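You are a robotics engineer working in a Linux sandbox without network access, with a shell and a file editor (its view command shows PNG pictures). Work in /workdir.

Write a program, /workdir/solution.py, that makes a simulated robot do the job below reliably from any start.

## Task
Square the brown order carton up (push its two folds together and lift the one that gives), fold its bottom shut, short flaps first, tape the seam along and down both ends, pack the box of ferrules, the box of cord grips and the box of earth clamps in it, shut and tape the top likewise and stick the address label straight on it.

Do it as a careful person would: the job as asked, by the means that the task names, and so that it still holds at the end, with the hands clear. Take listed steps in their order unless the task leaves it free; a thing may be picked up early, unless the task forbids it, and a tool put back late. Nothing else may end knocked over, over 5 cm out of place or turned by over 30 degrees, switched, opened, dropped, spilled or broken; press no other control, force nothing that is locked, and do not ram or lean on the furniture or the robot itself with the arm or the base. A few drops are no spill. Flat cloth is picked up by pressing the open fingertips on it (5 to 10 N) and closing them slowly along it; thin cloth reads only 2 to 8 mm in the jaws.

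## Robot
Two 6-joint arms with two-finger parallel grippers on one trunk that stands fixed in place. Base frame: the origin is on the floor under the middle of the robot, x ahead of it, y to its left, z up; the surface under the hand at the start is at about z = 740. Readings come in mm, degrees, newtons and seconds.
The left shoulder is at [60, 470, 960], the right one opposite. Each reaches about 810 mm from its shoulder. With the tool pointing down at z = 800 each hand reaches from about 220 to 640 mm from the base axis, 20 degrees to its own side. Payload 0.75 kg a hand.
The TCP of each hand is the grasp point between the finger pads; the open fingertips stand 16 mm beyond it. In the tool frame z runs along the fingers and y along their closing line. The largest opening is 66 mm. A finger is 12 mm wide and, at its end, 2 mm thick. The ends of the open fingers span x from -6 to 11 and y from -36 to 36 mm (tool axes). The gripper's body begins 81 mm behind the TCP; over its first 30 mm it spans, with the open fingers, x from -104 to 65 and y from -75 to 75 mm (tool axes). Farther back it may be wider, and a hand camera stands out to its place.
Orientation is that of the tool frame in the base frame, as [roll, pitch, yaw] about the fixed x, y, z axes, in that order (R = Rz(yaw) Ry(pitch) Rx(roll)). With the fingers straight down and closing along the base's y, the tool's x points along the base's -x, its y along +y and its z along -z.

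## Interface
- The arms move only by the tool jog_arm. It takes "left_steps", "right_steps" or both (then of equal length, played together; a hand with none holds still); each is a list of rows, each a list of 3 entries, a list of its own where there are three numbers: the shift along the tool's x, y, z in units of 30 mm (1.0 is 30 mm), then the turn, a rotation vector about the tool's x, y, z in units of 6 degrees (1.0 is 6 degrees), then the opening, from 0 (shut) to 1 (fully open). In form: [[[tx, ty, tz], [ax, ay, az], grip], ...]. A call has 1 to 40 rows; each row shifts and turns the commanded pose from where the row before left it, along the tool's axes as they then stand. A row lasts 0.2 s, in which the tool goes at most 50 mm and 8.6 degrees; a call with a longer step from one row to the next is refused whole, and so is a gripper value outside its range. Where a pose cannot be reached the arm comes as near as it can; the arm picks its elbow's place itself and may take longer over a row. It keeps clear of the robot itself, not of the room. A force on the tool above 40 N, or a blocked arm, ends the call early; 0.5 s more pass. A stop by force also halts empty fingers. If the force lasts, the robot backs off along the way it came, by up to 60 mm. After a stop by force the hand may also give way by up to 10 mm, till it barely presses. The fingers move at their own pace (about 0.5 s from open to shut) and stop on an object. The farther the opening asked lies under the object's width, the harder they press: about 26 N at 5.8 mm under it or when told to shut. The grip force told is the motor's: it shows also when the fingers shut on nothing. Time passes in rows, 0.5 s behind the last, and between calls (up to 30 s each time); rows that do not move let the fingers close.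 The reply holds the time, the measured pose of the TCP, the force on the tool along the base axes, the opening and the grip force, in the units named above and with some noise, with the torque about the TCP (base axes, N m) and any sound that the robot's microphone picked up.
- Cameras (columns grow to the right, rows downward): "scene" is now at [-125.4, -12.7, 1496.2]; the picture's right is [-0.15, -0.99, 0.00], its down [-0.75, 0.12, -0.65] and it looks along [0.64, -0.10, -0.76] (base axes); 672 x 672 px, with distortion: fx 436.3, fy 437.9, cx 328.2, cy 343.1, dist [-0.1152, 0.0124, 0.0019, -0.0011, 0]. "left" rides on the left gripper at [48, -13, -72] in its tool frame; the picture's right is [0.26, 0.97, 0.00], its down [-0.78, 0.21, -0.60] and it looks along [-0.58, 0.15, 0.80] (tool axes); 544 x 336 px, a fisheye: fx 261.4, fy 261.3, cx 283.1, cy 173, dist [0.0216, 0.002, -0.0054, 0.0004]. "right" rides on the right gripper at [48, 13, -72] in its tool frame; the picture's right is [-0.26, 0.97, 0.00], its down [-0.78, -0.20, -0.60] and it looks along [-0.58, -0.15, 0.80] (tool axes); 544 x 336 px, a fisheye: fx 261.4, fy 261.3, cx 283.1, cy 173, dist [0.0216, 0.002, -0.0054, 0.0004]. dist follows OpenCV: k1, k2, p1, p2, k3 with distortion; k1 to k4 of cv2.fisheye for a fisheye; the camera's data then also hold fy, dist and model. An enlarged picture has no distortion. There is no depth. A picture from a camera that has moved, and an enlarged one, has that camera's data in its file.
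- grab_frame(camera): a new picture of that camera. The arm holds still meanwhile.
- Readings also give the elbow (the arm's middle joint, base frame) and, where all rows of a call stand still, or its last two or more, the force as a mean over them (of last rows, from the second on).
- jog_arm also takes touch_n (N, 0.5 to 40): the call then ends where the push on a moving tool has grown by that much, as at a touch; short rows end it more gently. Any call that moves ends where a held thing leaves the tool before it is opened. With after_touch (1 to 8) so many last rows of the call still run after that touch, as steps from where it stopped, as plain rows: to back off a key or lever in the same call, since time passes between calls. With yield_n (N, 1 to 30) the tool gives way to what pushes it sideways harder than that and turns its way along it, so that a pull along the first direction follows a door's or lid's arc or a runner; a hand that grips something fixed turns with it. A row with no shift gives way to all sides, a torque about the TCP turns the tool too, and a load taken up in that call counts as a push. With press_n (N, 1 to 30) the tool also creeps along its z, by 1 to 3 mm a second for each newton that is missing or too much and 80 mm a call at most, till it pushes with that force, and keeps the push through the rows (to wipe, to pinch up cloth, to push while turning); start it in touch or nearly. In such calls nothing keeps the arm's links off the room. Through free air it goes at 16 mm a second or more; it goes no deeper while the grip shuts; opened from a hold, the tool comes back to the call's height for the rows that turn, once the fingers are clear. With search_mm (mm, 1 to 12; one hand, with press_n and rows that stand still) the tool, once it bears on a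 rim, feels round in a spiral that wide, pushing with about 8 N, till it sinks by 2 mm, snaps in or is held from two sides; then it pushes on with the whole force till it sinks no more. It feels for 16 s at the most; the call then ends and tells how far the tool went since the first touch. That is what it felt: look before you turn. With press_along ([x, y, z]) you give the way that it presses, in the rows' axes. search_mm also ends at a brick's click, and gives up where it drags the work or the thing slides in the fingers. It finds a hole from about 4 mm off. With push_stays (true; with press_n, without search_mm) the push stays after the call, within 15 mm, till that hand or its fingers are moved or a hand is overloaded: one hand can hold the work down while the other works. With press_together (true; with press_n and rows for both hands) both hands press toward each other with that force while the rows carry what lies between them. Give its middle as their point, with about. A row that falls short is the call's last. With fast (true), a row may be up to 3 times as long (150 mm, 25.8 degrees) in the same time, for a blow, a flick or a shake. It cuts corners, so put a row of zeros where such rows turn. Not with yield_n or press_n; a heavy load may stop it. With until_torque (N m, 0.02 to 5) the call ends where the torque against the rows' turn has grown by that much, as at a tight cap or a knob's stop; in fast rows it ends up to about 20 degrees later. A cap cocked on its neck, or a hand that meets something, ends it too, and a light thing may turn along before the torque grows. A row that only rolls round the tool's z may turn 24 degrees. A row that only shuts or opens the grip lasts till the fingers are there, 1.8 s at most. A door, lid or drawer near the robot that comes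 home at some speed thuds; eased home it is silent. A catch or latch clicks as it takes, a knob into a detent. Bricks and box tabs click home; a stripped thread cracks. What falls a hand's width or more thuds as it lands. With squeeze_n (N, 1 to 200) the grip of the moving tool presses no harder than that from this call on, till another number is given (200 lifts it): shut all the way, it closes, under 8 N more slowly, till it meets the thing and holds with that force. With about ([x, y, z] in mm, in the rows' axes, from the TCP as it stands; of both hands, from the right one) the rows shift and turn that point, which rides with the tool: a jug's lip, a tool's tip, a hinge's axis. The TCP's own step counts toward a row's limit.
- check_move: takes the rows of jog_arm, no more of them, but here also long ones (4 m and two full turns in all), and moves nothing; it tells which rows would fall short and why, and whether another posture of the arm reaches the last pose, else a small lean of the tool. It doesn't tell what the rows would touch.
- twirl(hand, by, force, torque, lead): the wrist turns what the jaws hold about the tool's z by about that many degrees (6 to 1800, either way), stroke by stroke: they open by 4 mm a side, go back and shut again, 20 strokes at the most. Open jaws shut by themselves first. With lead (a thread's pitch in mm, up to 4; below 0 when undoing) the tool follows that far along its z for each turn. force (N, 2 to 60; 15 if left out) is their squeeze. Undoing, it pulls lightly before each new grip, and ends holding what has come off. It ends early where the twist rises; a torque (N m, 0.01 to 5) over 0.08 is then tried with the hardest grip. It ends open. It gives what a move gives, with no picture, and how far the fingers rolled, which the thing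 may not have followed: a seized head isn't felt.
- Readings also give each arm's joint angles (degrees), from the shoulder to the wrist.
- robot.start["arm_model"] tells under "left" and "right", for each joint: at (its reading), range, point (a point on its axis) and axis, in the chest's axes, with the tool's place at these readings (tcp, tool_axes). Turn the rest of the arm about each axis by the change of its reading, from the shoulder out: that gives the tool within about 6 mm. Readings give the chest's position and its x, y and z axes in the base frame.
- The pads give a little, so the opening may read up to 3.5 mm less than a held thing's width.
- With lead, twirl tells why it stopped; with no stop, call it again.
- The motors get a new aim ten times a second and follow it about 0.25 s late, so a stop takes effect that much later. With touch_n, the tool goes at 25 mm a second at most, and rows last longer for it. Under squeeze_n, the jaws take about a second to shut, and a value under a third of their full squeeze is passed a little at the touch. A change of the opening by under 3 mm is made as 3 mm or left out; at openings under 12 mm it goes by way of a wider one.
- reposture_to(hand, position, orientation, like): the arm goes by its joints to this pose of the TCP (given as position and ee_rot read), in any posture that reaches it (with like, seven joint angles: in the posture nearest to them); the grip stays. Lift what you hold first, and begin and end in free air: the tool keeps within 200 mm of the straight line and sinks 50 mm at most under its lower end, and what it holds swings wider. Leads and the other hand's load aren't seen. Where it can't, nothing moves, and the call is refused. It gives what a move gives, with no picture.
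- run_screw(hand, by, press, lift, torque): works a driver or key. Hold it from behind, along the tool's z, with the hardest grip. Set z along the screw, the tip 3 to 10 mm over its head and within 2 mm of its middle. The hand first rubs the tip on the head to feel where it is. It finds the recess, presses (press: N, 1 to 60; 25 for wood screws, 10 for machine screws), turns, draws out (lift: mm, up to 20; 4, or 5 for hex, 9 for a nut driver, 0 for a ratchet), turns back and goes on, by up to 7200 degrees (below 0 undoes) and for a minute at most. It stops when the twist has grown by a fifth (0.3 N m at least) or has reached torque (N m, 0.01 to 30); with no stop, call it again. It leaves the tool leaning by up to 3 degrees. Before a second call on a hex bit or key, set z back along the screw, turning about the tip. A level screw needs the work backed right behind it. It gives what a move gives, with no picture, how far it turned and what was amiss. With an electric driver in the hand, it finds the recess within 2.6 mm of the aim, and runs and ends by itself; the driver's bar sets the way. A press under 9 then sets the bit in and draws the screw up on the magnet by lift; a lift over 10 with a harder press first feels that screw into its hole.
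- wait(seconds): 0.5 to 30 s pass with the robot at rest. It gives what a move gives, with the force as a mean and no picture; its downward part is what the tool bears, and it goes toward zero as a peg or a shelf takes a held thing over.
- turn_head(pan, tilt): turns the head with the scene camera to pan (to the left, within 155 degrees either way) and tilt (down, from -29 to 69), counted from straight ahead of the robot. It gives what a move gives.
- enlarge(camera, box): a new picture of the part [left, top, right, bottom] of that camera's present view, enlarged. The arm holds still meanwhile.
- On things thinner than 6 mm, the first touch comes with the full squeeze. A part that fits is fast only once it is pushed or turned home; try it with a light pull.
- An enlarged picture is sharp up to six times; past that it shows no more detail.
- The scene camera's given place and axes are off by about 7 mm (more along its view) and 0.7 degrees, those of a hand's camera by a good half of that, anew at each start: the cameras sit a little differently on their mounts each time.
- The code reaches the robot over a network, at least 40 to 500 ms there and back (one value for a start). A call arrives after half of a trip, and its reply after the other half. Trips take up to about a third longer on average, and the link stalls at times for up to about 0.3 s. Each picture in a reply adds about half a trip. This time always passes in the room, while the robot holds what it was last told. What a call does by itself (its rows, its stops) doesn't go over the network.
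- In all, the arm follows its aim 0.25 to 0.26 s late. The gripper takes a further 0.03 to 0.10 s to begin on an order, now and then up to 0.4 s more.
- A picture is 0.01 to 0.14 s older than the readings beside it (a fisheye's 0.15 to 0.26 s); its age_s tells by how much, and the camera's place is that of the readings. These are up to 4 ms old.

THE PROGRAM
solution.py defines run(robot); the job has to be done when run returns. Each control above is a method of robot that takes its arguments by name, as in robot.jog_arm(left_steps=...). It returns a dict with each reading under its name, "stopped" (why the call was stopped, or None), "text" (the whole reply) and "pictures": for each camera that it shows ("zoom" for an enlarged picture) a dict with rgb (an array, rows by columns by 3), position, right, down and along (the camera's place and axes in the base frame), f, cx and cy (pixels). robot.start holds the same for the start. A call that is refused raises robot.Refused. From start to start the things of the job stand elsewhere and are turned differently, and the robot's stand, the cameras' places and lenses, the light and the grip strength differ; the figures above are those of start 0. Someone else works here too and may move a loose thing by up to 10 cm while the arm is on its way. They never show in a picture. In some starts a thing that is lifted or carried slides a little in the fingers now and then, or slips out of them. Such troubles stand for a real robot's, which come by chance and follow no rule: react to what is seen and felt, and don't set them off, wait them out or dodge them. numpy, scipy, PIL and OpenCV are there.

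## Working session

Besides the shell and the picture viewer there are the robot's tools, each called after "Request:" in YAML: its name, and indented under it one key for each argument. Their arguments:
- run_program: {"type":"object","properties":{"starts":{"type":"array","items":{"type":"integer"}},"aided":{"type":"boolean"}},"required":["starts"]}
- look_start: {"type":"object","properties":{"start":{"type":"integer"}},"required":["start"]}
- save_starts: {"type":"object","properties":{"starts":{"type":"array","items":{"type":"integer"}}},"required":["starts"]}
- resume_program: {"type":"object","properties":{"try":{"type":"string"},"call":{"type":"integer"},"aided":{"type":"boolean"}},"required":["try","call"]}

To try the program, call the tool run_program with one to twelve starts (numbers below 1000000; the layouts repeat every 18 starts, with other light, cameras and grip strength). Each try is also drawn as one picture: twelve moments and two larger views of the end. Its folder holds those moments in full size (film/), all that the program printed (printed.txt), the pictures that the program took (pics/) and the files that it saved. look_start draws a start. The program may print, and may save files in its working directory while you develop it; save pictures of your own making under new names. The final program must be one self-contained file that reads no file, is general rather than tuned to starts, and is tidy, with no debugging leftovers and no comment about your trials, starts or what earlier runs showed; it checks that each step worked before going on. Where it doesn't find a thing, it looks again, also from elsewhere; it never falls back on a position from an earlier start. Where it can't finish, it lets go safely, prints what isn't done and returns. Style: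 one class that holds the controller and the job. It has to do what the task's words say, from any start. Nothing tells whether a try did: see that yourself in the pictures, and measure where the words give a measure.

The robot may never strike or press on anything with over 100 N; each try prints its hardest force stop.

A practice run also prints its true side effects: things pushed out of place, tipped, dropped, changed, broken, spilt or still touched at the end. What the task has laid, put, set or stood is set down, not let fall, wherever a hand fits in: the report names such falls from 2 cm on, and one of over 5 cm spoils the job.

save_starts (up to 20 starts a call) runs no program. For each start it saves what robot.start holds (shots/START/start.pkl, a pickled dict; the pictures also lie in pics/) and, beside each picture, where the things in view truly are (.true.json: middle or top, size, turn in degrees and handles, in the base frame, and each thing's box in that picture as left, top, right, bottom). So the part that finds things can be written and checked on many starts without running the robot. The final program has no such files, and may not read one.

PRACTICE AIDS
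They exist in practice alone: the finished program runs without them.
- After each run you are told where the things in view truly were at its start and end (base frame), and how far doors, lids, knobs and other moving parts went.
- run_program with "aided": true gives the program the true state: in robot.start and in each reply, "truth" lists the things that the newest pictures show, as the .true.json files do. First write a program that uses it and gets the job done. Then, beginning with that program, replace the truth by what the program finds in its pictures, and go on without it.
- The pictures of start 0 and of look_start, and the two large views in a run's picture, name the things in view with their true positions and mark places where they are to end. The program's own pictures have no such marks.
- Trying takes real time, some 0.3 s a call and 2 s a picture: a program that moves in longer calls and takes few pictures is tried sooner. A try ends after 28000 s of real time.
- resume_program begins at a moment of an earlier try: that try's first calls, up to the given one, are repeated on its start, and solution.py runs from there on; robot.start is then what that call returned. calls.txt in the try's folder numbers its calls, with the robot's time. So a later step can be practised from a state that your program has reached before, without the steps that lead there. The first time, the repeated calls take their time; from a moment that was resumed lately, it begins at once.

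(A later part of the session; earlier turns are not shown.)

Request:
run_program:
  starts: [130,123,114,110,116,121,122,124,125,118,108,148]

```text
start 130: the program ran to its end; ended at 1809 s after 799 calls; force stops 0; side effects: none; picture: runs/110_start130/film.png
truly, at the start (base frame, mm): box of ferrules middle [399.0, 15.0, 765.0], turned -87.0 degrees; brown order carton inside top [464.0, -185.0, 813.0], turned -88.0 degrees; box of cord grips middle [491.0, 15.0, 766.0], turned -94.0 degrees; box of earth clamps middle [583.0, 15.0, 764.0], turned -88.0 degrees; address label middle [609.0, 163.0, 815.0], turned -86.0 degrees; brown order carton back bottom flap middle [426.0, -326.0, 751.0], turned to 0.0 degrees (shut 90.0, open 0.0); brown order carton front bottom flap middle [422.0, -186.0, 742.0], turned to 0.0 degrees (shut 90.0, open 0.0); brown order carton left bottom flap middle [425.0, -156.0, 748.0], turned to 0.0 degrees (shut 90.0, open 0.0); brown order carton back wall middle [517.0, -323.0, 751.0], turned to 178.0 degrees (shut 90.0, open 0.0); brown order carton left wall middle [512.0, -153.0, 748.0], turned to 2.0 degrees (shut 90.0, open 0.0); brown order carton left top flap middle [600.0, -151.0, 748.0], turned to 0.0 degrees (shut 90.0, open 0.0); brown order carton back top flap middle [608.0, -321.0, 751.0], turned to 0.0 degrees (shut 90.0, open 0.0); brown order carton front top flap middle [604.0, -181.0, 742.0], turned to 0.0 degrees (shut 90.0, open 0.0); order tray middle [491.0, 15.0, 745.0], turned -90.0 degrees
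truly, at the end (base frame, mm): brown order carton middle [392.0, -91.0, 797.0], turned -10.0 degrees; box of ferrules middle [454.0, -191.0, 768.0], turned 83.0 degrees; brown order carton inside top [379.0, -161.0, 748.0], turned -10.0 degrees; box of cord grips middle [397.0, -182.0, 768.0], turned 82.0 degrees; box of earth clamps middle [335.0, -166.0, 767.0], turned -99.0 degrees; address label middle [391.0, -125.0, 855.0], turned -102.0 degrees; brown order carton back top flap middle [379.0, -198.0, 853.0], turned to 89.4 degrees (shut 90.0, open 0.0); brown order carton back wall middle [373.0, -233.0, 797.0], turned to 92.7 degrees (shut 90.0, open 0.0); brown order carton left top flap middle [317.0, -149.0, 849.0], turned to 90.0 degrees (shut 90.0, open 0.0); brown order carton right top flap middle [447.0, -175.0, 849.0], turned to 90.0 degrees (shut 90.0, open 0.0); brown order carton front top flap middle [385.0, -126.0, 853.0], turned to 90.3 degrees (shut 90.0, open 0.0); brown order carton left wall middle [282.0, -144.0, 797.0], turned to 87.3 degrees (shut 90.0, open 0.0); brown order carton back bottom flap middle [379.0, -198.0, 742.0], turned to 90.0 degrees (shut 90.0, open 0.0); green tape gun middle [588.0, -546.0, 769.0], turned 4.0 degrees; brown order carton right wall middle [483.0, -179.0, 797.0], turned to 87.3 degrees (shut 90.0, open 0.0)
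truly, parts that move: brown order carton back bottom flap turns from 90 (shut) to 0 (open) degrees: 0 at the start, -9.8 to 90.8 on the way, 90 at the end; brown order carton front bottom flap turns from 90 (shut) to 0 (open) degrees: 0 at the start, 0 to 90.5 on the way, 90 at the end; brown order carton left bottom flap turns from 90 (shut) to 0 (open) degrees: 0 at the start, 0 to 162.8 on the way, 89.7 at the end; brown order carton back wall turns from 90 (shut) to 0 (open) degrees: 178 at the start, 45 to 178 on the way, 92.7 at the end; brown order carton left wall turns from 90 (shut) to 0 (open) degrees: 2 at the start, 2 to 135 on the way, 87.3 at the end; brown order carton left top flap turns from 90 (shut) to 0 (open) degrees: 0 at the start, -0.5 to 150.1 on the way, 90 at the end; brown order carton back top flap turns from 90 (shut) to 0 (open) degrees: 0 at the start, -0.9 to 90.4 on the way, 89.4 at the end; brown order carton front top flap turns from 90 (shut) to 0 (open) degrees: 0 at the start, -8.4 to 90.5 on the way, 90.3 at the end
a hand was stopped
the carton is not square
The carton is packed, taped and labelled.

start 123: the simulator could not run this start; take another

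start 114: the program ran to its end; ended at 1504 s after 667 calls; force stops 0; side effects: none; picture: runs/110_start114/film.png
truly, at the start (base frame, mm): brown order carton middle [427.0, -99.0, 742.0], turned -91.0 degrees; box of ferrules middle [524.0, 105.0, 765.0], turned 97.0 degrees; brown order carton inside top [377.0, -98.0, 813.0], turned -91.0 degrees; box of cord grips middle [432.0, 98.0, 766.0], turned 90.0 degrees; box of earth clamps middle [340.0, 91.0, 764.0], turned 96.0 degrees; address label middle [454.0, 275.0, 815.0], turned -91.0 degrees; brown order carton left bottom flap middle [340.0, -67.0, 748.0], turned to 0.0 degrees (shut 90.0, open 0.0); order tray middle [432.0, 98.0, 745.0], turned 94.0 degrees; brown order carton front bottom flap middle [336.0, -97.0, 742.0], turned to 0.0 degrees (shut 90.0, open 0.0); brown order carton left wall middle [428.0, -69.0, 748.0], turned to 2.0 degrees (shut 90.0, open 0.0); brown order carton back bottom flap middle [332.0, -237.0, 751.0], turned to 0.0 degrees (shut 90.0, open 0.0); label feeder middle [487.0, 274.0, 777.0], turned -91.0 degrees; brown order carton back wall middle [424.0, -239.0, 751.0], turned to 178.0 degrees (shut 90.0, open 0.0); brown order carton left top flap middle [515.0, -71.0, 748.0], turned to 0.0 degrees (shut 90.0, open 0.0); brown order carton front top flap middle [518.0, -101.0, 742.0], turned to 0.0 degrees (shut 90.0, open 0.0); brown order carton back top flap middle [515.0, -241.0, 751.0], turned to 0.0 degrees (shut 90.0, open 0.0)
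truly, at the end (base frame, mm): brown order carton middle [334.0, -72.0, 797.0], turned -5.0 degrees; box of ferrules middle [401.0, -165.0, 768.0], turned 85.0 degrees; brown order carton inside top [327.0, -143.0, 748.0], turned -5.0 degrees; box of cord grips middle [341.0, -160.0, 768.0], turned -94.0 degrees; box of earth clamps middle [280.0, -148.0, 767.0], turned -92.0 degrees; address label middle [333.0, -113.0, 855.0], turned -97.0 degrees; green tape gun middle [411.0, -473.0, 769.0], turned 8.0 degrees; brown order carton back top flap middle [326.0, -180.0, 853.0], turned to 89.9 degrees (shut 90.0, open 0.0); brown order carton back wall middle [323.0, -215.0, 797.0], turned to 91.2 degrees (shut 90.0, open 0.0); brown order carton right top flap middle [394.0, -150.0, 848.0], turned to 91.2 degrees (shut 90.0, open 0.0); brown order carton left top flap middle [263.0, -137.0, 848.0], turned to 91.9 degrees (shut 90.0, open 0.0); label feeder middle [487.0, 274.0, 777.0], turned -91.0 degrees; orange work t-shirt middle [573.0, 519.0, 780.0], its own corners (two of the hem, then the upper outer ends) [[451.0, 522.0, 742.0], [582.0, 531.0, 742.0], [475.0, 406.0, 749.0], [488.0, 583.0, 741.0]], the middle of its top edge [688.0, 493.0, 745.0], 14% lying open; brown order carton front top flap middle [331.0, -107.0, 853.0], turned to 90.4 degrees (shut 90.0, open 0.0); brown order carton right wall middle [430.0, -153.0, 797.0], turned to 88.8 degrees (shut 90.0, open 0.0); brown order carton left wall middle [227.0, -134.0, 797.0], turned to 88.8 degrees (shut 90.0, open 0.0)
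truly, parts that move: brown order carton left bottom flap turns from 90 (shut) to 0 (open) degrees: 0 at the start, 0 to 161.7 on the way, 89.7 at the end; brown order carton front bottom flap turns from 90 (shut) to 0 (open) degrees: 0 at the start, 0 to 90.8 on the way, 90 at the end; brown order carton left wall turns from 90 (shut) to 0 (open) degrees: 2 at the start, 2 to 135.1 on the way, 88.8 at the end; brown order carton back bottom flap turns from 90 (shut) to 0 (open) degrees: 0 at the start, -10 to 91.4 on the way, 90 at the end; brown order carton back wall turns from 90 (shut) to 0 (open) degrees: 178 at the start, 45 to 178 on the way, 91.2 at the end; brown order carton left top flap turns from 90 (shut) to 0 (open) degrees: 0 at the start, -0.5 to 150.4 on the way, 91.9 at the end; brown order carton front top flap turns from 90 (shut) to 0 (open) degrees: 0 at the start, -7.5 to 91 on the way, 90.4 at the end; brown order carton back top flap turns from 90 (shut) to 0 (open) degrees: 0 at the start, -0.1 to 90.7 on the way, 89.9 at the end
The carton is packed, taped and labelled.

start 110: the program ran to its end; ended at 1533 s after 667 calls; force stops 0; side effects: none; picture: runs/110_start110/film.png
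truly, at the start (base frame, mm): brown order carton middle [461.0, -91.0, 742.0], turned -91.0 degrees; box of ferrules middle [350.0, 125.0, 765.0], turned -87.0 degrees; brown order carton inside top [411.0, -90.0, 813.0], turned -91.0 degrees; box of cord grips middle [442.0, 125.0, 766.0], turned -94.0 degrees; box of earth clamps middle [534.0, 126.0, 764.0], turned -88.0 degrees; address label middle [511.0, 276.0, 815.0], turned -90.0 degrees; brown order carton back bottom flap middle [366.0, -229.0, 751.0], turned to 0.0 degrees (shut 90.0, open 0.0); brown order carton back wall middle [458.0, -231.0, 751.0], turned to 178.0 degrees (shut 90.0, open 0.0); brown order carton front bottom flap middle [370.0, -89.0, 742.0], turned to 0.0 degrees (shut 90.0, open 0.0); brown order carton left bottom flap middle [374.0, -59.0, 748.0], turned to 0.0 degrees (shut 90.0, open 0.0); brown order carton left wall middle [462.0, -61.0, 748.0], turned to 2.0 degrees (shut 90.0, open 0.0); brown order carton back top flap middle [549.0, -233.0, 751.0], turned to 0.0 degrees (shut 90.0, open 0.0); brown order carton front top flap middle [552.0, -93.0, 742.0], turned to 0.0 degrees (shut 90.0, open 0.0); brown order carton left top flap middle [549.0, -63.0, 748.0], turned to 0.0 degrees (shut 90.0, open 0.0); order tray middle [442.0, 125.0, 745.0], turned -90.0 degrees; label feeder middle [544.0, 277.0, 777.0], turned -90.0 degrees
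truly, at the end (base frame, mm): brown order carton middle [347.0, -73.0, 797.0], turned -5.0 degrees; box of ferrules middle [415.0, -142.0, 768.0], turned 86.0 degrees; brown order carton inside top [340.0, -145.0, 748.0], turned -5.0 degrees; box of cord grips middle [357.0, -132.0, 768.0], turned 85.0 degrees; box of earth clamps middle [296.0, -133.0, 767.0], turned 85.0 degrees; address label middle [346.0, -112.0, 855.0], turned -95.0 degrees; green tape gun middle [467.0, -475.0, 769.0], turned 14.0 degrees; brown order carton back top flap middle [343.0, -181.0, 853.0], turned to 89.5 degrees (shut 90.0, open 0.0); brown order carton back wall middle [339.0, -217.0, 797.0], turned to 92.5 degrees (shut 90.0, open 0.0); brown order carton left top flap middle [277.0, -137.0, 849.0], turned to 90.0 degrees (shut 90.0, open 0.0); brown order carton right top flap middle [409.0, -152.0, 849.0], turned to 90.0 degrees (shut 90.0, open 0.0); brown order carton front top flap middle [344.0, -109.0, 853.0], turned to 90.3 degrees (shut 90.0, open 0.0); label feeder middle [544.0, 277.0, 777.0], turned -90.0 degrees; brown order carton left wall middle [242.0, -136.0, 797.0], turned to 87.5 degrees (shut 90.0, open 0.0); brown order carton back bottom flap middle [343.0, -181.0, 742.0], turned to 90.0 degrees (shut 90.0, open 0.0); brown order carton right wall middle [445.0, -154.0, 797.0], turned to 87.5 degrees (shut 90.0, open 0.0)
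truly, parts that move: brown order carton back bottom flap turns from 90 (shut) to 0 (open) degrees: 0 at the start, -10.7 to 90.6 on the way, 90 at the end; brown order carton back wall turns from 90 (shut) to 0 (open) degrees: 178 at the start, 45 to 178 on the way, 92.5 at the end; brown order carton front bottom flap turns from 90 (shut) to 0 (open) degrees: 0 at the start, 0 to 90.4 on the way, 90 at the end; brown order carton left bottom flap turns from 90 (shut) to 0 (open) degrees: 0 at the start, 0 to 159 on the way, 89.7 at the end; brown order carton left wall turns from 90 (shut) to 0 (open) degrees: 2 at the start, 2 to 135 on the way, 87.5 at the end; brown order carton back top flap turns from 90 (shut) to 0 (open) degrees: 0 at the start, -0.6 to 90.4 on the way, 89.5 at the end; brown order carton front top flap turns from 90 (shut) to 0 (open) degrees: 0 at the start, 0 to 90.5 on the way, 90.3 at the end; brown order carton left top flap turns from 90 (shut) to 0 (open) degrees: 0 at the start, -5.7 to 150.1 on the way, 90 at the end
the tape gun is not in the hand as it should be
The carton is packed, taped and labelled.

start 116: the program ran to its end; ended at 1430 s after 637 calls; force stops 0; side effects: none; picture: runs/110_start116/film.png
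truly, at the start (base frame, mm): brown order carton middle [483.0, -46.0, 742.0], turned -95.0 degrees; box of ferrules middle [349.0, 167.0, 765.0], turned -83.0 degrees; brown order carton inside top [433.0, -42.0, 813.0], turned -95.0 degrees; box of cord grips middle [441.0, 173.0, 766.0], turned -90.0 degrees; box of earth clamps middle [533.0, 178.0, 764.0], turned -84.0 degrees; address label middle [542.0, 338.0, 815.0], turned -90.0 degrees; brown order carton front bottom flap middle [392.0, -38.0, 742.0], turned to 0.0 degrees (shut 90.0, open 0.0); brown order carton back bottom flap middle [379.0, -177.0, 751.0], turned to 0.0 degrees (shut 90.0, open 0.0); brown order carton left bottom flap middle [398.0, -8.0, 748.0], turned to 0.0 degrees (shut 90.0, open 0.0); order tray middle [441.0, 173.0, 745.0], turned -86.0 degrees; brown order carton left wall middle [485.0, -16.0, 748.0], turned to 2.0 degrees (shut 90.0, open 0.0); brown order carton back wall middle [470.0, -186.0, 751.0], turned to 178.0 degrees (shut 90.0, open 0.0); label feeder middle [575.0, 338.0, 777.0], turned -90.0 degrees; brown order carton left top flap middle [573.0, -25.0, 748.0], turned to 0.0 degrees (shut 90.0, open 0.0); brown order carton front top flap middle [574.0, -55.0, 742.0], turned to 0.0 degrees (shut 90.0, open 0.0); brown order carton back top flap middle [560.0, -194.0, 751.0], turned to 0.0 degrees (shut 90.0, open 0.0)
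truly, at the end (base frame, mm): brown order carton middle [347.0, -75.0, 797.0], turned -4.0 degrees; box of ferrules middle [417.0, -141.0, 768.0], turned 87.0 degrees; brown order carton inside top [341.0, -146.0, 748.0], turned -4.0 degrees; box of cord grips middle [360.0, -132.0, 768.0], turned 88.0 degrees; box of earth clamps middle [295.0, -138.0, 767.0], turned 87.0 degrees; address label middle [347.0, -114.0, 855.0], turned -95.0 degrees; brown order carton back top flap middle [343.0, -183.0, 853.0], turned to 89.5 degrees (shut 90.0, open 0.0); green tape gun middle [480.0, -442.0, 769.0], turned 1.0 degrees; brown order carton back wall middle [341.0, -218.0, 797.0], turned to 92.0 degrees (shut 90.0, open 0.0); brown order carton left top flap middle [278.0, -140.0, 849.0], turned to 90.0 degrees (shut 90.0, open 0.0); brown order carton right top flap middle [410.0, -153.0, 849.0], turned to 90.0 degrees (shut 90.0, open 0.0); brown order carton front top flap middle [344.0, -110.0, 853.0], turned to 90.3 degrees (shut 90.0, open 0.0); label feeder middle [575.0, 338.0, 777.0], turned -90.0 degrees; brown order carton left wall middle [242.0, -139.0, 797.0], turned to 88.0 degrees (shut 90.0, open 0.0); brown order carton back bottom flap middle [343.0, -183.0, 742.0], turned to 90.0 degrees (shut 90.0, open 0.0); brown order carton right wall middle [445.0, -154.0, 797.0], turned to 88.0 degrees (shut 90.0, open 0.0)
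truly, parts that move: brown order carton front bottom flap turns from 90 (shut) to 0 (open) degrees: 0 at the start, 0 to 90.5 on the way, 90 at the end; brown order carton back bottom flap turns from 90 (shut) to 0 (open) degrees: 0 at the start, -10.5 to 90.9 on the way, 90 at the end; brown order carton left bottom flap turns from 90 (shut) to 0 (open) degrees: 0 at the start, 0 to 158.9 on the way, 89.7 at the end; brown order carton left wall turns from 90 (shut) to 0 (open) degrees: 2 at the start, 2 to 135 on the way, 88 at the end; brown order carton back wall turns from 90 (shut) to 0 (open) degrees: 178 at the start, 45 to 178 on the way, 92 at the end; brown order carton left top flap turns from 90 (shut) to 0 (open) degrees: 0 at the start, -5 to 150.2 on the way, 90 at the end; brown order carton front top flap turns from 90 (shut) to 0 (open) degrees: 0 at the start, 0 to 90.6 on the way, 90.3 at the end; brown order carton back top flap turns from 90 (shut) to 0 (open) degrees: 0 at the start, -1.6 to 90.4 on the way, 89.5 at the end
The carton is packed, taped and labelled.

start 121: the program ran to its end; ended at 1620 s after 729 calls; force stops 0; side effects: none; picture: runs/110_start121/film.png
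truly, at the start (base frame, mm): brown order carton middle [391.0, -241.0, 742.0], turned -111.0 degrees; box of ferrules middle [285.0, -22.0, 765.0], turned -88.0 degrees; brown order carton inside top [345.0, -223.0, 813.0], turned -111.0 degrees; box of cord grips middle [377.0, -23.0, 766.0], turned -95.0 degrees; box of earth clamps middle [469.0, -24.0, 764.0], turned -89.0 degrees; address label middle [437.0, 147.0, 815.0], turned -96.0 degrees; brown order carton back top flap middle [425.0, -405.0, 751.0], turned to 0.0 degrees (shut 90.0, open 0.0); brown order carton back wall middle [340.0, -372.0, 751.0], turned to 178.0 degrees (shut 90.0, open 0.0); order tray middle [377.0, -23.0, 745.0], turned -91.0 degrees; green tape gun middle [345.0, -597.0, 769.0], turned 10.0 degrees; label feeder middle [470.0, 143.0, 777.0], turned -96.0 degrees; brown order carton back bottom flap middle [255.0, -338.0, 751.0], turned to 0.0 degrees (shut 90.0, open 0.0); brown order carton front top flap middle [476.0, -275.0, 742.0], turned to 0.0 degrees (shut 90.0, open 0.0); brown order carton left top flap middle [483.0, -245.0, 748.0], turned to 0.0 degrees (shut 90.0, open 0.0); brown order carton left wall middle [402.0, -213.0, 748.0], turned to 2.0 degrees (shut 90.0, open 0.0); brown order carton left bottom flap middle [321.0, -181.0, 748.0], turned to 0.0 degrees (shut 90.0, open 0.0)
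truly, at the end (base frame, mm): brown order carton middle [372.0, -132.0, 797.0], turned -9.0 degrees; box of ferrules middle [437.0, -227.0, 768.0], turned 84.0 degrees; brown order carton inside top [361.0, -203.0, 748.0], turned -9.0 degrees; box of cord grips middle [379.0, -222.0, 768.0], turned 85.0 degrees; box of earth clamps middle [317.0, -207.0, 767.0], turned 84.0 degrees; address label middle [369.0, -172.0, 855.0], turned -99.0 degrees; brown order carton back top flap middle [362.0, -239.0, 853.0], turned to 89.3 degrees (shut 90.0, open 0.0); green tape gun middle [343.0, -594.0, 769.0], turned 11.0 degrees; brown order carton back wall middle [357.0, -275.0, 797.0], turned to 92.7 degrees (shut 90.0, open 0.0); brown order carton left top flap middle [299.0, -192.0, 849.0], turned to 90.0 degrees (shut 90.0, open 0.0); brown order carton right top flap middle [430.0, -215.0, 849.0], turned to 90.0 degrees (shut 90.0, open 0.0); brown order carton front top flap middle [367.0, -167.0, 853.0], turned to 90.3 degrees (shut 90.0, open 0.0); orange work t-shirt middle [523.0, 369.0, 780.0], its own corners (two of the hem, then the upper outer ends) [[401.0, 372.0, 742.0], [532.0, 381.0, 742.0], [425.0, 256.0, 749.0], [438.0, 433.0, 741.0]], the middle of its top edge [638.0, 343.0, 745.0], 14% lying open; brown order carton left wall middle [264.0, -188.0, 797.0], turned to 87.3 degrees (shut 90.0, open 0.0); brown order carton right wall middle [465.0, -219.0, 797.0], turned to 87.3 degrees (shut 90.0, open 0.0); brown order carton back bottom flap middle [362.0, -239.0, 742.0], turned to 90.0 degrees (shut 90.0, open 0.0)
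truly, parts that move: brown order carton back top flap turns from 90 (shut) to 0 (open) degrees: 0 at the start, -0.2 to 90.3 on the way, 89.3 at the end; brown order carton back wall turns from 90 (shut) to 0 (open) degrees: 178 at the start, 45 to 178 on the way, 92.7 at the end; brown order carton back bottom flap turns from 90 (shut) to 0 (open) degrees: 0 at the start, -8.8 to 90.5 on the way, 90 at the end; brown order carton front top flap turns from 90 (shut) to 0 (open) degrees: 0 at the start, -8.2 to 90.5 on the way, 90.3 at the end; brown order carton left top flap turns from 90 (shut) to 0 (open) degrees: 0 at the start, -1.5 to 150 on the way, 90 at the end; brown order carton left wall turns from 90 (shut) to 0 (open) degrees: 2 at the start, 2 to 135.1 on the way, 87.3 at the end; brown order carton left bottom flap turns from 90 (shut) to 0 (open) degrees: 0 at the start, 0 to 158.3 on the way, 89.7 at the end; brown order carton front bottom flap turns from 90 (shut) to 0 (open) degrees: 0 at the start, 0 to 90.4 on the way, 90 at the end
The carton is packed, taped and labelled.

start 122: the program ran to its end; ended at 1543 s after 716 calls; force stops 0; side effects: none; picture: runs/110_start122/film.png
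truly, at the start (base frame, mm): brown order carton middle [411.0, -51.0, 742.0], turned -80.0 degrees; box of ferrules middle [302.0, 181.0, 765.0], turned -90.0 degrees; brown order carton inside top [362.0, -60.0, 813.0], turned -80.0 degrees; box of cord grips middle [394.0, 177.0, 766.0], turned -97.0 degrees; box of earth clamps middle [486.0, 172.0, 764.0], turned -91.0 degrees; address label middle [466.0, 345.0, 815.0], turned -100.0 degrees; brown order carton left bottom flap middle [319.0, -37.0, 748.0], turned to 0.0 degrees (shut 90.0, open 0.0); brown order carton front bottom flap middle [321.0, -67.0, 742.0], turned to 0.0 degrees (shut 90.0, open 0.0); brown order carton left wall middle [405.0, -21.0, 748.0], turned to 2.0 degrees (shut 90.0, open 0.0); brown order carton back bottom flap middle [346.0, -205.0, 751.0], turned to 0.0 degrees (shut 90.0, open 0.0); brown order carton back wall middle [436.0, -188.0, 751.0], turned to 178.0 degrees (shut 90.0, open 0.0); brown order carton left top flap middle [491.0, -5.0, 748.0], turned to 0.0 degrees (shut 90.0, open 0.0); brown order carton front top flap middle [500.0, -34.0, 742.0], turned to 0.0 degrees (shut 90.0, open 0.0); brown order carton back top flap middle [526.0, -172.0, 751.0], turned to 0.0 degrees (shut 90.0, open 0.0); order tray middle [394.0, 177.0, 745.0], turned -93.0 degrees; label feeder middle [499.0, 339.0, 777.0], turned -100.0 degrees
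truly, at the end (base frame, mm): brown order carton middle [363.0, -75.0, 797.0], turned -8.0 degrees; box of ferrules middle [427.0, -146.0, 768.0], turned 81.0 degrees; brown order carton inside top [354.0, -146.0, 748.0], turned -8.0 degrees; box of cord grips middle [358.0, -131.0, 768.0], turned 80.0 degrees; box of earth clamps middle [302.0, -145.0, 771.0], turned 77.0 degrees; address label middle [360.0, -115.0, 855.0], turned -99.0 degrees; green tape gun middle [457.0, -412.0, 769.0], turned 2.0 degrees; brown order carton back top flap middle [350.0, -183.0, 853.0], turned to 89.7 degrees (shut 90.0, open 0.0); brown order carton back wall middle [345.0, -218.0, 797.0], turned to 90.5 degrees (shut 90.0, open 0.0); label feeder middle [499.0, 339.0, 777.0], turned -100.0 degrees; brown order carton left top flap middle [289.0, -137.0, 849.0], turned to 90.0 degrees (shut 90.0, open 0.0); brown order carton right top flap middle [420.0, -156.0, 849.0], turned to 90.2 degrees (shut 90.0, open 0.0); orange work t-shirt middle [573.0, 569.0, 780.0], its own corners (two of the hem, then the upper outer ends) [[451.0, 572.0, 742.0], [582.0, 581.0, 742.0], [475.0, 456.0, 749.0], [488.0, 633.0, 741.0]], the middle of its top edge [688.0, 543.0, 745.0], 14% lying open; brown order carton front top flap middle [358.0, -111.0, 853.0], turned to 90.4 degrees (shut 90.0, open 0.0); brown order carton left wall middle [253.0, -133.0, 797.0], turned to 89.5 degrees (shut 90.0, open 0.0); brown order carton back bottom flap middle [350.0, -183.0, 742.0], turned to 90.0 degrees (shut 90.0, open 0.0)
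truly, parts that move: brown order carton left bottom flap turns from 90 (shut) to 0 (open) degrees: 0 at the start, 0 to 162.3 on the way, 89.7 at the end; brown order carton front bottom flap turns from 90 (shut) to 0 (open) degrees: 0 at the start, 0 to 91 on the way, 90 at the end; brown order carton left wall turns from 90 (shut) to 0 (open) degrees: 2 at the start, 2 to 135 on the way, 89.5 at the end; brown order carton back bottom flap turns from 90 (shut) to 0 (open) degrees: 0 at the start, -10.3 to 91.4 on the way, 90 at the end; brown order carton back wall turns from 90 (shut) to 0 (open) degrees: 178 at the start, 45 to 178 on the way, 90.5 at the end; brown order carton left top flap turns from 90 (shut) to 0 (open) degrees: 0 at the start, -1.1 to 138.8 on the way, 90 at the end; brown order carton front top flap turns from 90 (shut) to 0 (open) degrees: 0 at the start, -0.3 to 90.8 on the way, 90.4 at the end; brown order carton back top flap turns from 90 (shut) to 0 (open) degrees: 0 at the start, -1 to 90.6 on the way, 89.7 at the end
The carton is packed, taped and labelled.

start 124: the program ran to its end; ended at 1619 s after 699 calls; force stops 0; side effects: none; picture: runs/110_start124/film.png
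truly, at the start (base frame, mm): brown order carton middle [395.0, -191.0, 742.0], turned -98.0 degrees; box of ferrules middle [299.0, 15.0, 765.0], turned -87.0 degrees; brown order carton inside top [345.0, -185.0, 813.0], turned -98.0 degrees; box of cord grips middle [391.0, 15.0, 766.0], turned -94.0 degrees; box of earth clamps middle [483.0, 15.0, 764.0], turned -88.0 degrees; address label middle [464.0, 170.0, 815.0], turned -75.0 degrees; order tray middle [391.0, 15.0, 745.0], turned -90.0 degrees; brown order carton back wall middle [375.0, -330.0, 751.0], turned to 178.0 degrees (shut 90.0, open 0.0); brown order carton left wall middle [399.0, -162.0, 748.0], turned to 2.0 degrees (shut 90.0, open 0.0); brown order carton back top flap middle [466.0, -342.0, 751.0], turned to 0.0 degrees (shut 90.0, open 0.0); brown order carton front top flap middle [485.0, -204.0, 742.0], turned to 0.0 degrees (shut 90.0, open 0.0); brown order carton left top flap middle [485.0, -174.0, 748.0], turned to 0.0 degrees (shut 90.0, open 0.0); brown order carton back bottom flap middle [285.0, -317.0, 751.0], turned to 0.0 degrees (shut 90.0, open 0.0); brown order carton left bottom flap middle [312.0, -150.0, 748.0], turned to 0.0 degrees (shut 90.0, open 0.0); brown order carton front bottom flap middle [304.0, -179.0, 742.0], turned to 0.0 degrees (shut 90.0, open 0.0); label feeder middle [496.0, 178.0, 777.0], turned -75.0 degrees
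truly, at the end (base frame, mm): brown order carton middle [374.0, -93.0, 797.0], turned -9.0 degrees; box of ferrules middle [437.0, -190.0, 768.0], turned 85.0 degrees; brown order carton inside top [363.0, -164.0, 748.0], turned -9.0 degrees; box of cord grips middle [380.0, -187.0, 768.0], turned 85.0 degrees; box of earth clamps middle [319.0, -169.0, 767.0], turned 82.0 degrees; address label middle [374.0, -130.0, 855.0], turned -98.0 degrees; green tape gun middle [418.0, -503.0, 769.0], turned 12.0 degrees; brown order carton back top flap middle [364.0, -201.0, 853.0], turned to 89.4 degrees (shut 90.0, open 0.0); brown order carton back wall middle [358.0, -236.0, 797.0], turned to 92.7 degrees (shut 90.0, open 0.0); brown order carton right top flap middle [431.0, -177.0, 849.0], turned to 90.0 degrees (shut 90.0, open 0.0); brown order carton left top flap middle [301.0, -153.0, 849.0], turned to 90.0 degrees (shut 90.0, open 0.0); brown order carton front top flap middle [369.0, -128.0, 853.0], turned to 90.3 degrees (shut 90.0, open 0.0); orange work t-shirt middle [573.0, 419.0, 780.0], its own corners (two of the hem, then the upper outer ends) [[451.0, 422.0, 742.0], [582.0, 431.0, 742.0], [475.0, 306.0, 749.0], [487.0, 483.0, 741.0]], the middle of its top edge [688.0, 393.0, 745.0], 14% lying open; brown order carton left wall middle [265.0, -149.0, 797.0], turned to 87.3 degrees (shut 90.0, open 0.0); brown order carton right wall middle [467.0, -181.0, 797.0], turned to 87.3 degrees (shut 90.0, open 0.0); brown order carton back bottom flap middle [364.0, -201.0, 742.0], turned to 90.0 degrees (shut 90.0, open 0.0)
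truly, parts that move: brown order carton back wall turns from 90 (shut) to 0 (open) degrees: 178 at the start, 45 to 178 on the way, 92.7 at the end; brown order carton left wall turns from 90 (shut) to 0 (open) degrees: 2 at the start, 2 to 135.1 on the way, 87.3 at the end; brown order carton back top flap turns from 90 (shut) to 0 (open) degrees: 0 at the start, 0 to 90.4 on the way, 89.4 at the end; brown order carton front top flap turns from 90 (shut) to 0 (open) degrees: 0 at the start, -8.2 to 90.4 on the way, 90.3 at the end; brown order carton left top flap turns from 90 (shut) to 0 (open) degrees: 0 at the start, 0 to 150.2 on the way, 90 at the end; brown order carton back bottom flap turns from 90 (shut) to 0 (open) degrees: 0 at the start, -10.6 to 90.7 on the way, 90 at the end; brown order carton left bottom flap turns from 90 (shut) to 0 (open) degrees: 0 at the start, 0 to 159.1 on the way, 89.7 at the end; brown order carton front bottom flap turns from 90 (shut) to 0 (open) degrees: 0 at the start, 0 to 90.4 on the way, 90 at the end
The carton is packed, taped and labelled.

start 125: the program ran to its end; ended at 1413 s after 662 calls; force stops 0; side effects: none; picture: runs/110_start125/film.png
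truly, at the start (base frame, mm): brown order carton middle [474.0, -39.0, 742.0], turned -89.0 degrees; box of ferrules middle [340.0, 184.0, 765.0], turned -87.0 degrees; brown order carton inside top [424.0, -40.0, 813.0], turned -89.0 degrees; box of cord grips middle [432.0, 184.0, 766.0], turned -94.0 degrees; box of earth clamps middle [524.0, 184.0, 764.0], turned -88.0 degrees; address label middle [536.0, 334.0, 815.0], turned -87.0 degrees; brown order carton front bottom flap middle [382.0, -40.0, 742.0], turned to 0.0 degrees (shut 90.0, open 0.0); brown order carton back bottom flap middle [384.0, -180.0, 751.0], turned to 0.0 degrees (shut 90.0, open 0.0); brown order carton left bottom flap middle [386.0, -10.0, 748.0], turned to 0.0 degrees (shut 90.0, open 0.0); order tray middle [432.0, 184.0, 745.0], turned -90.0 degrees; label feeder middle [569.0, 336.0, 777.0], turned -87.0 degrees; brown order carton back wall middle [475.0, -179.0, 751.0], turned to 178.0 degrees (shut 90.0, open 0.0); brown order carton left wall middle [473.0, -9.0, 748.0], turned to 2.0 degrees (shut 90.0, open 0.0); brown order carton left top flap middle [561.0, -8.0, 748.0], turned to 0.0 degrees (shut 90.0, open 0.0); brown order carton front top flap middle [565.0, -38.0, 742.0], turned to 0.0 degrees (shut 90.0, open 0.0); brown order carton back top flap middle [567.0, -178.0, 751.0], turned to 0.0 degrees (shut 90.0, open 0.0)
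truly, at the end (base frame, mm): brown order carton middle [335.0, -76.0, 797.0], turned -5.0 degrees; box of ferrules middle [406.0, -145.0, 768.0], turned 86.0 degrees; brown order carton inside top [330.0, -147.0, 748.0], turned -5.0 degrees; box of cord grips middle [347.0, -133.0, 768.0], turned 87.0 degrees; box of earth clamps middle [286.0, -141.0, 767.0], turned 86.0 degrees; address label middle [332.0, -114.0, 855.0], turned -94.0 degrees; green tape gun middle [440.0, -365.0, 769.0], turned 14.0 degrees; brown order carton back top flap middle [332.0, -184.0, 853.0], turned to 89.5 degrees (shut 90.0, open 0.0); brown order carton back wall middle [329.0, -219.0, 797.0], turned to 92.3 degrees (shut 90.0, open 0.0); brown order carton left top flap middle [266.0, -141.0, 849.0], turned to 90.0 degrees (shut 90.0, open 0.0); brown order carton right top flap middle [398.0, -154.0, 849.0], turned to 90.0 degrees (shut 90.0, open 0.0); label feeder middle [569.0, 336.0, 777.0], turned -87.0 degrees; brown order carton front top flap middle [332.0, -111.0, 853.0], turned to 90.3 degrees (shut 90.0, open 0.0); brown order carton left wall middle [231.0, -140.0, 797.0], turned to 87.7 degrees (shut 90.0, open 0.0); brown order carton back bottom flap middle [332.0, -184.0, 742.0], turned to 90.0 degrees (shut 90.0, open 0.0); brown order carton right wall middle [434.0, -156.0, 797.0], turned to 87.7 degrees (shut 90.0, open 0.0)
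truly, parts that move: brown order carton front bottom flap turns from 90 (shut) to 0 (open) degrees: 0 at the start, 0 to 90.5 on the way, 90 at the end; brown order carton back bottom flap turns from 90 (shut) to 0 (open) degrees: 0 at the start, -11.4 to 90.8 on the way, 90 at the end; brown order carton left bottom flap turns from 90 (shut) to 0 (open) degrees: 0 at the start, 0 to 161 on the way, 89.7 at the end; brown order carton back wall turns from 90 (shut) to 0 (open) degrees: 178 at the start, 45 to 178 on the way, 92.3 at the end; brown order carton left wall turns from 90 (shut) to 0 (open) degrees: 2 at the start, 2 to 135 on the way, 87.7 at the end; brown order carton left top flap turns from 90 (shut) to 0 (open) degrees: 0 at the start, -4.5 to 150.3 on the way, 90 at the end; brown order carton front top flap turns from 90 (shut) to 0 (open) degrees: 0 at the start, 0 to 90.6 on the way, 90.3 at the end; brown order carton back top flap turns from 90 (shut) to 0 (open) degrees: 0 at the start, -1.1 to 90.4 on the way, 89.5 at the end
The carton is packed, taped and labelled.

start 118: the program ran to its end; ended at 1770 s after 732 calls; force stops 0; side effects: none; picture: runs/110_start118/film.png
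truly, at the start (base frame, mm): brown order carton middle [381.0, -152.0, 742.0], turned -91.0 degrees; box of ferrules middle [359.0, 42.0, 765.0], turned -88.0 degrees; brown order carton inside top [331.0, -151.0, 813.0], turned -91.0 degrees; box of cord grips middle [451.0, 41.0, 766.0], turned -95.0 degrees; box of earth clamps middle [543.0, 40.0, 764.0], turned -89.0 degrees; address label middle [509.0, 208.0, 815.0], turned -97.0 degrees; brown order carton back wall middle [378.0, -292.0, 751.0], turned to 178.0 degrees (shut 90.0, open 0.0); brown order carton back bottom flap middle [286.0, -290.0, 751.0], turned to 0.0 degrees (shut 90.0, open 0.0); brown order carton front bottom flap middle [290.0, -150.0, 742.0], turned to 0.0 degrees (shut 90.0, open 0.0); brown order carton left wall middle [382.0, -122.0, 748.0], turned to 2.0 degrees (shut 90.0, open 0.0); brown order carton left bottom flap middle [294.0, -120.0, 748.0], turned to 0.0 degrees (shut 90.0, open 0.0); brown order carton back top flap middle [469.0, -294.0, 751.0], turned to 0.0 degrees (shut 90.0, open 0.0); order tray middle [451.0, 41.0, 745.0], turned -91.0 degrees; brown order carton front top flap middle [472.0, -154.0, 742.0], turned to 0.0 degrees (shut 90.0, open 0.0); brown order carton left top flap middle [469.0, -124.0, 748.0], turned to 0.0 degrees (shut 90.0, open 0.0); label feeder middle [542.0, 204.0, 777.0], turned -97.0 degrees
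truly, at the end (base frame, mm): brown order carton middle [375.0, -79.0, 797.0], turned -10.0 degrees; box of ferrules middle [436.0, -175.0, 768.0], turned 81.0 degrees; brown order carton inside top [363.0, -150.0, 748.0], turned -10.0 degrees; box of cord grips middle [379.0, -174.0, 768.0], turned 81.0 degrees; box of earth clamps middle [318.0, -152.0, 767.0], turned 82.0 degrees; address label middle [373.0, -119.0, 855.0], turned -102.0 degrees; brown order carton back top flap middle [359.0, -186.0, 853.0], turned to 89.6 degrees (shut 90.0, open 0.0); green tape gun middle [479.0, -534.0, 769.0], turned 3.0 degrees; brown order carton back wall middle [353.0, -221.0, 797.0], turned to 91.1 degrees (shut 90.0, open 0.0); brown order carton left top flap middle [299.0, -138.0, 849.0], turned to 90.4 degrees (shut 90.0, open 0.0); brown order carton right top flap middle [429.0, -162.0, 849.0], turned to 90.2 degrees (shut 90.0, open 0.0); orange work t-shirt middle [573.0, 469.0, 780.0], its own corners (two of the hem, then the upper outer ends) [[451.0, 472.0, 742.0], [582.0, 481.0, 742.0], [475.0, 356.0, 749.0], [488.0, 533.0, 741.0]], the middle of its top edge [688.0, 443.0, 745.0], 14% lying open; brown order carton front top flap middle [369.0, -114.0, 853.0], turned to 90.4 degrees (shut 90.0, open 0.0); brown order carton left wall middle [264.0, -133.0, 797.0], turned to 88.9 degrees (shut 90.0, open 0.0); brown order carton back bottom flap middle [359.0, -186.0, 742.0], turned to 90.0 degrees (shut 90.0, open 0.0); brown order carton right wall middle [464.0, -168.0, 797.0], turned to 88.9 degrees (shut 90.0, open 0.0)
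truly, parts that move: brown order carton back wall turns from 90 (shut) to 0 (open) degrees: 178 at the start, 45 to 178 on the way, 91.1 at the end; brown order carton back bottom flap turns from 90 (shut) to 0 (open) degrees: 0 at the start, -12.1 to 91.5 on the way, 90 at the end; brown order carton front bottom flap turns from 90 (shut) to 0 (open) degrees: 0 at the start, 0 to 90.9 on the way, 90 at the end; brown order carton left wall turns from 90 (shut) to 0 (open) degrees: 2 at the start, 2 to 135.1 on the way, 88.9 at the end; brown order carton left bottom flap turns from 90 (shut) to 0 (open) degrees: 0 at the start, 0 to 160.4 on the way, 89.7 at the end; brown order carton back top flap turns from 90 (shut) to 0 (open) degrees: 0 at the start, -0.2 to 90.7 on the way, 89.6 at the end; brown order carton front top flap turns from 90 (shut) to 0 (open) degrees: 0 at the start, -9 to 91 on the way, 90.4 at the end; brown order carton left top flap turns from 90 (shut) to 0 (open) degrees: 0 at the start, 0 to 150.1 on the way, 90.4 at the end
The carton is packed, taped and labelled.

start 108: the program ran to its end; ended at 1518 s after 696 calls; force stops 0; side effects: none; picture: runs/110_start108/film.png
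truly, at the start (base frame, mm): brown order carton middle [408.0, -176.0, 742.0], turned -93.0 degrees; box of ferrules middle [296.0, 17.0, 765.0], turned -86.0 degrees; brown order carton inside top [358.0, -173.0, 813.0], turned -93.0 degrees; box of cord grips middle [388.0, 19.0, 766.0], turned -93.0 degrees; box of earth clamps middle [480.0, 20.0, 764.0], turned -87.0 degrees; address label middle [476.0, 187.0, 815.0], turned -93.0 degrees; brown order carton back wall middle [401.0, -315.0, 751.0], turned to 178.0 degrees (shut 90.0, open 0.0); brown order carton back bottom flap middle [309.0, -311.0, 751.0], turned to 0.0 degrees (shut 90.0, open 0.0); brown order carton back top flap middle [492.0, -320.0, 751.0], turned to 0.0 degrees (shut 90.0, open 0.0); brown order carton left wall middle [409.0, -146.0, 748.0], turned to 2.0 degrees (shut 90.0, open 0.0); brown order carton front bottom flap middle [317.0, -171.0, 742.0], turned to 0.0 degrees (shut 90.0, open 0.0); order tray middle [388.0, 19.0, 745.0], turned -89.0 degrees; brown order carton left bottom flap middle [322.0, -141.0, 748.0], turned to 0.0 degrees (shut 90.0, open 0.0); brown order carton front top flap middle [499.0, -180.0, 742.0], turned to 0.0 degrees (shut 90.0, open 0.0); brown order carton left top flap middle [497.0, -150.0, 748.0], turned to 0.0 degrees (shut 90.0, open 0.0); label feeder middle [509.0, 185.0, 777.0], turned -93.0 degrees
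truly, at the end (base frame, mm): brown order carton middle [377.0, -86.0, 797.0], turned -10.0 degrees; box of ferrules middle [437.0, -185.0, 768.0], turned 84.0 degrees; brown order carton inside top [365.0, -156.0, 748.0], turned -10.0 degrees; box of cord grips middle [380.0, -178.0, 768.0], turned 84.0 degrees; box of earth clamps middle [318.0, -160.0, 767.0], turned 87.0 degrees; address label middle [373.0, -123.0, 855.0], turned -103.0 degrees; brown order carton back top flap middle [365.0, -193.0, 853.0], turned to 89.4 degrees (shut 90.0, open 0.0); brown order carton back wall middle [359.0, -228.0, 797.0], turned to 92.7 degrees (shut 90.0, open 0.0); green tape gun middle [480.0, -530.0, 769.0], turned 5.0 degrees; brown order carton left top flap middle [303.0, -144.0, 849.0], turned to 90.1 degrees (shut 90.0, open 0.0); brown order carton right top flap middle [433.0, -170.0, 849.0], turned to 90.0 degrees (shut 90.0, open 0.0); orange work t-shirt middle [573.0, 419.0, 780.0], its own corners (two of the hem, then the upper outer ends) [[451.0, 422.0, 742.0], [582.0, 431.0, 742.0], [475.0, 306.0, 749.0], [487.0, 483.0, 741.0]], the middle of its top edge [688.0, 393.0, 745.0], 14% lying open; brown order carton front top flap middle [371.0, -121.0, 853.0], turned to 90.3 degrees (shut 90.0, open 0.0); brown order carton left wall middle [268.0, -140.0, 797.0], turned to 87.3 degrees (shut 90.0, open 0.0); brown order carton right wall middle [469.0, -174.0, 797.0], turned to 87.3 degrees (shut 90.0, open 0.0); brown order carton back bottom flap middle [365.0, -193.0, 742.0], turned to 90.0 degrees (shut 90.0, open 0.0)
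truly, parts that move: brown order carton back wall turns from 90 (shut) to 0 (open) degrees: 178 at the start, 45 to 178 on the way, 92.7 at the end; brown order carton back bottom flap turns from 90 (shut) to 0 (open) degrees: 0 at the start, -10.5 to 90.9 on the way, 90 at the end; brown order carton back top flap turns from 90 (shut) to 0 (open) degrees: 0 at the start, 0 to 90.4 on the way, 89.4 at the end; brown order carton left wall turns from 90 (shut) to 0 (open) degrees: 2 at the start, 2 to 135.1 on the way, 87.3 at the end; brown order carton front bottom flap turns from 90 (shut) to 0 (open) degrees: 0 at the start, 0 to 90.5 on the way, 90 at the end; brown order carton left bottom flap turns from 90 (shut) to 0 (open) degrees: 0 at the start, 0 to 161.7 on the way, 89.7 at the end; brown order carton front top flap turns from 90 (shut) to 0 (open) degrees: 0 at the start, -8.3 to 90.4 on the way, 90.3 at the end; brown order carton left top flap turns from 90 (shut) to 0 (open) degrees: 0 at the start, 0 to 150.4 on the way, 90.1 at the end
The carton is packed, taped and labelled.

start 148: the program ran to its end; ended at 1704 s after 737 calls; force stops 0; side effects: none; picture: runs/110_start148/film.png
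truly, at the start (base frame, mm): box of ferrules middle [399.0, 15.0, 765.0], turned -87.0 degrees; brown order carton inside top [464.0, -185.0, 813.0], turned -88.0 degrees; box of cord grips middle [491.0, 15.0, 766.0], turned -94.0 degrees; box of earth clamps middle [583.0, 15.0, 764.0], turned -88.0 degrees; address label middle [609.0, 163.0, 815.0], turned -86.0 degrees; brown order carton left bottom flap middle [425.0, -156.0, 748.0], turned to 0.0 degrees (shut 90.0, open 0.0); brown order carton front bottom flap middle [422.0, -186.0, 742.0], turned to 0.0 degrees (shut 90.0, open 0.0); brown order carton back bottom flap middle [426.0, -326.0, 751.0], turned to 0.0 degrees (shut 90.0, open 0.0); brown order carton left wall middle [512.0, -153.0, 748.0], turned to 2.0 degrees (shut 90.0, open 0.0); brown order carton back wall middle [517.0, -323.0, 751.0], turned to 178.0 degrees (shut 90.0, open 0.0); brown order carton left top flap middle [600.0, -151.0, 748.0], turned to 0.0 degrees (shut 90.0, open 0.0); brown order carton front top flap middle [604.0, -181.0, 742.0], turned to 0.0 degrees (shut 90.0, open 0.0); brown order carton back top flap middle [608.0, -321.0, 751.0], turned to 0.0 degrees (shut 90.0, open 0.0); order tray middle [491.0, 15.0, 745.0], turned -90.0 degrees
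truly, at the end (base frame, mm): brown order carton middle [393.0, -91.0, 797.0], turned -11.0 degrees; box of ferrules middle [454.0, -192.0, 768.0], turned 82.0 degrees; brown order carton inside top [379.0, -162.0, 748.0], turned -11.0 degrees; box of cord grips middle [397.0, -184.0, 768.0], turned 82.0 degrees; box of earth clamps middle [336.0, -165.0, 767.0], turned 84.0 degrees; address label middle [393.0, -128.0, 855.0], turned -102.0 degrees; brown order carton back top flap middle [379.0, -198.0, 853.0], turned to 89.4 degrees (shut 90.0, open 0.0); brown order carton back wall middle [373.0, -233.0, 797.0], turned to 92.7 degrees (shut 90.0, open 0.0); brown order carton left top flap middle [318.0, -149.0, 849.0], turned to 90.0 degrees (shut 90.0, open 0.0); brown order carton right top flap middle [447.0, -176.0, 849.0], turned to 90.0 degrees (shut 90.0, open 0.0); brown order carton front top flap middle [386.0, -126.0, 853.0], turned to 90.3 degrees (shut 90.0, open 0.0); brown order carton left wall middle [283.0, -144.0, 797.0], turned to 87.3 degrees (shut 90.0, open 0.0); brown order carton back bottom flap middle [379.0, -198.0, 742.0], turned to 90.0 degrees (shut 90.0, open 0.0); brown order carton right wall middle [483.0, -181.0, 797.0], turned to 87.3 degrees (shut 90.0, open 0.0); green tape gun middle [589.0, -548.0, 769.0], turned 4.0 degrees
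truly, parts that move: brown order carton left bottom flap turns from 90 (shut) to 0 (open) degrees: 0 at the start, 0 to 164.6 on the way, 89.7 at the end; brown order carton front bottom flap turns from 90 (shut) to 0 (open) degrees: 0 at the start, 0 to 90.5 on the way, 90 at the end; brown order carton back bottom flap turns from 90 (shut) to 0 (open) degrees: 0 at the start, -10.1 to 91 on the way, 90 at the end; brown order carton left wall turns from 90 (shut) to 0 (open) degrees: 2 at the start, 2 to 135.1 on the way, 87.3 at the end; brown order carton back wall turns from 90 (shut) to 0 (open) degrees: 178 at the start, 45 to 178 on the way, 92.7 at the end; brown order carton left top flap turns from 90 (shut) to 0 (open) degrees: 0 at the start, 0 to 150.4 on the way, 90 at the end; brown order carton front top flap turns from 90 (shut) to 0 (open) degrees: 0 at the start, -8.4 to 90.4 on the way, 90.3 at the end; brown order carton back top flap turns from 90 (shut) to 0 (open) degrees: 0 at the start, -0.9 to 90.4 on the way, 89.4 at the end
The carton is packed, taped and labelled.
```

```bash
cd /workdir; cat v/j1.txt | cut -c1-200; python3 v/ver.py 250 110_start130 110_start114 110_start110 110_start116 110_start121 110_start122; cp v/m.png v/m1.png; python3 v/ver.py 250 110_start124 110_start125 110_start118 110_start108 110_start148
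```

```text
3 s5 4:r:jump=30 6:r:jump=30 12:r:jump=30 14:r:jump=30
10 s5 4:r:jump=26 6:r:jump=26 12:r:jump=26 14:r:jump=26
13 s5 1:r:roll=0
13 s6 4:r:plat=-1 6:r:plat=0 14:r:plat=-2
10 s7 4:r:jump=29 6:r:jump=29 12:r:jump=29 14:r:jump=29
13 s7 4:r:plat=0 6:r:plat=0 12:r:plat=0 14:r:plat=-3
13 s8 1:r:roll=-1
110_start130 [326, 441, 702, 813, 861]
110_start114 [258, 355, 605, 679, 727]
110_start110 [262, 358, 602, 675, 726]
110_start116 [247, 324, 573, 648, 695]
110_start121 [276, 388, 628, 740, 789]
110_start122 [264, 343, 396, 655, 728, 776]
110_start124 [249, 361, 600, 709, 759]
110_start125 [263, 342, 594, 669, 720]
110_start118 [259, 375, 633, 748, 796]
110_start108 [253, 365, 598, 706, 754]
110_start148 [288, 400, 649, 750, 797]
```

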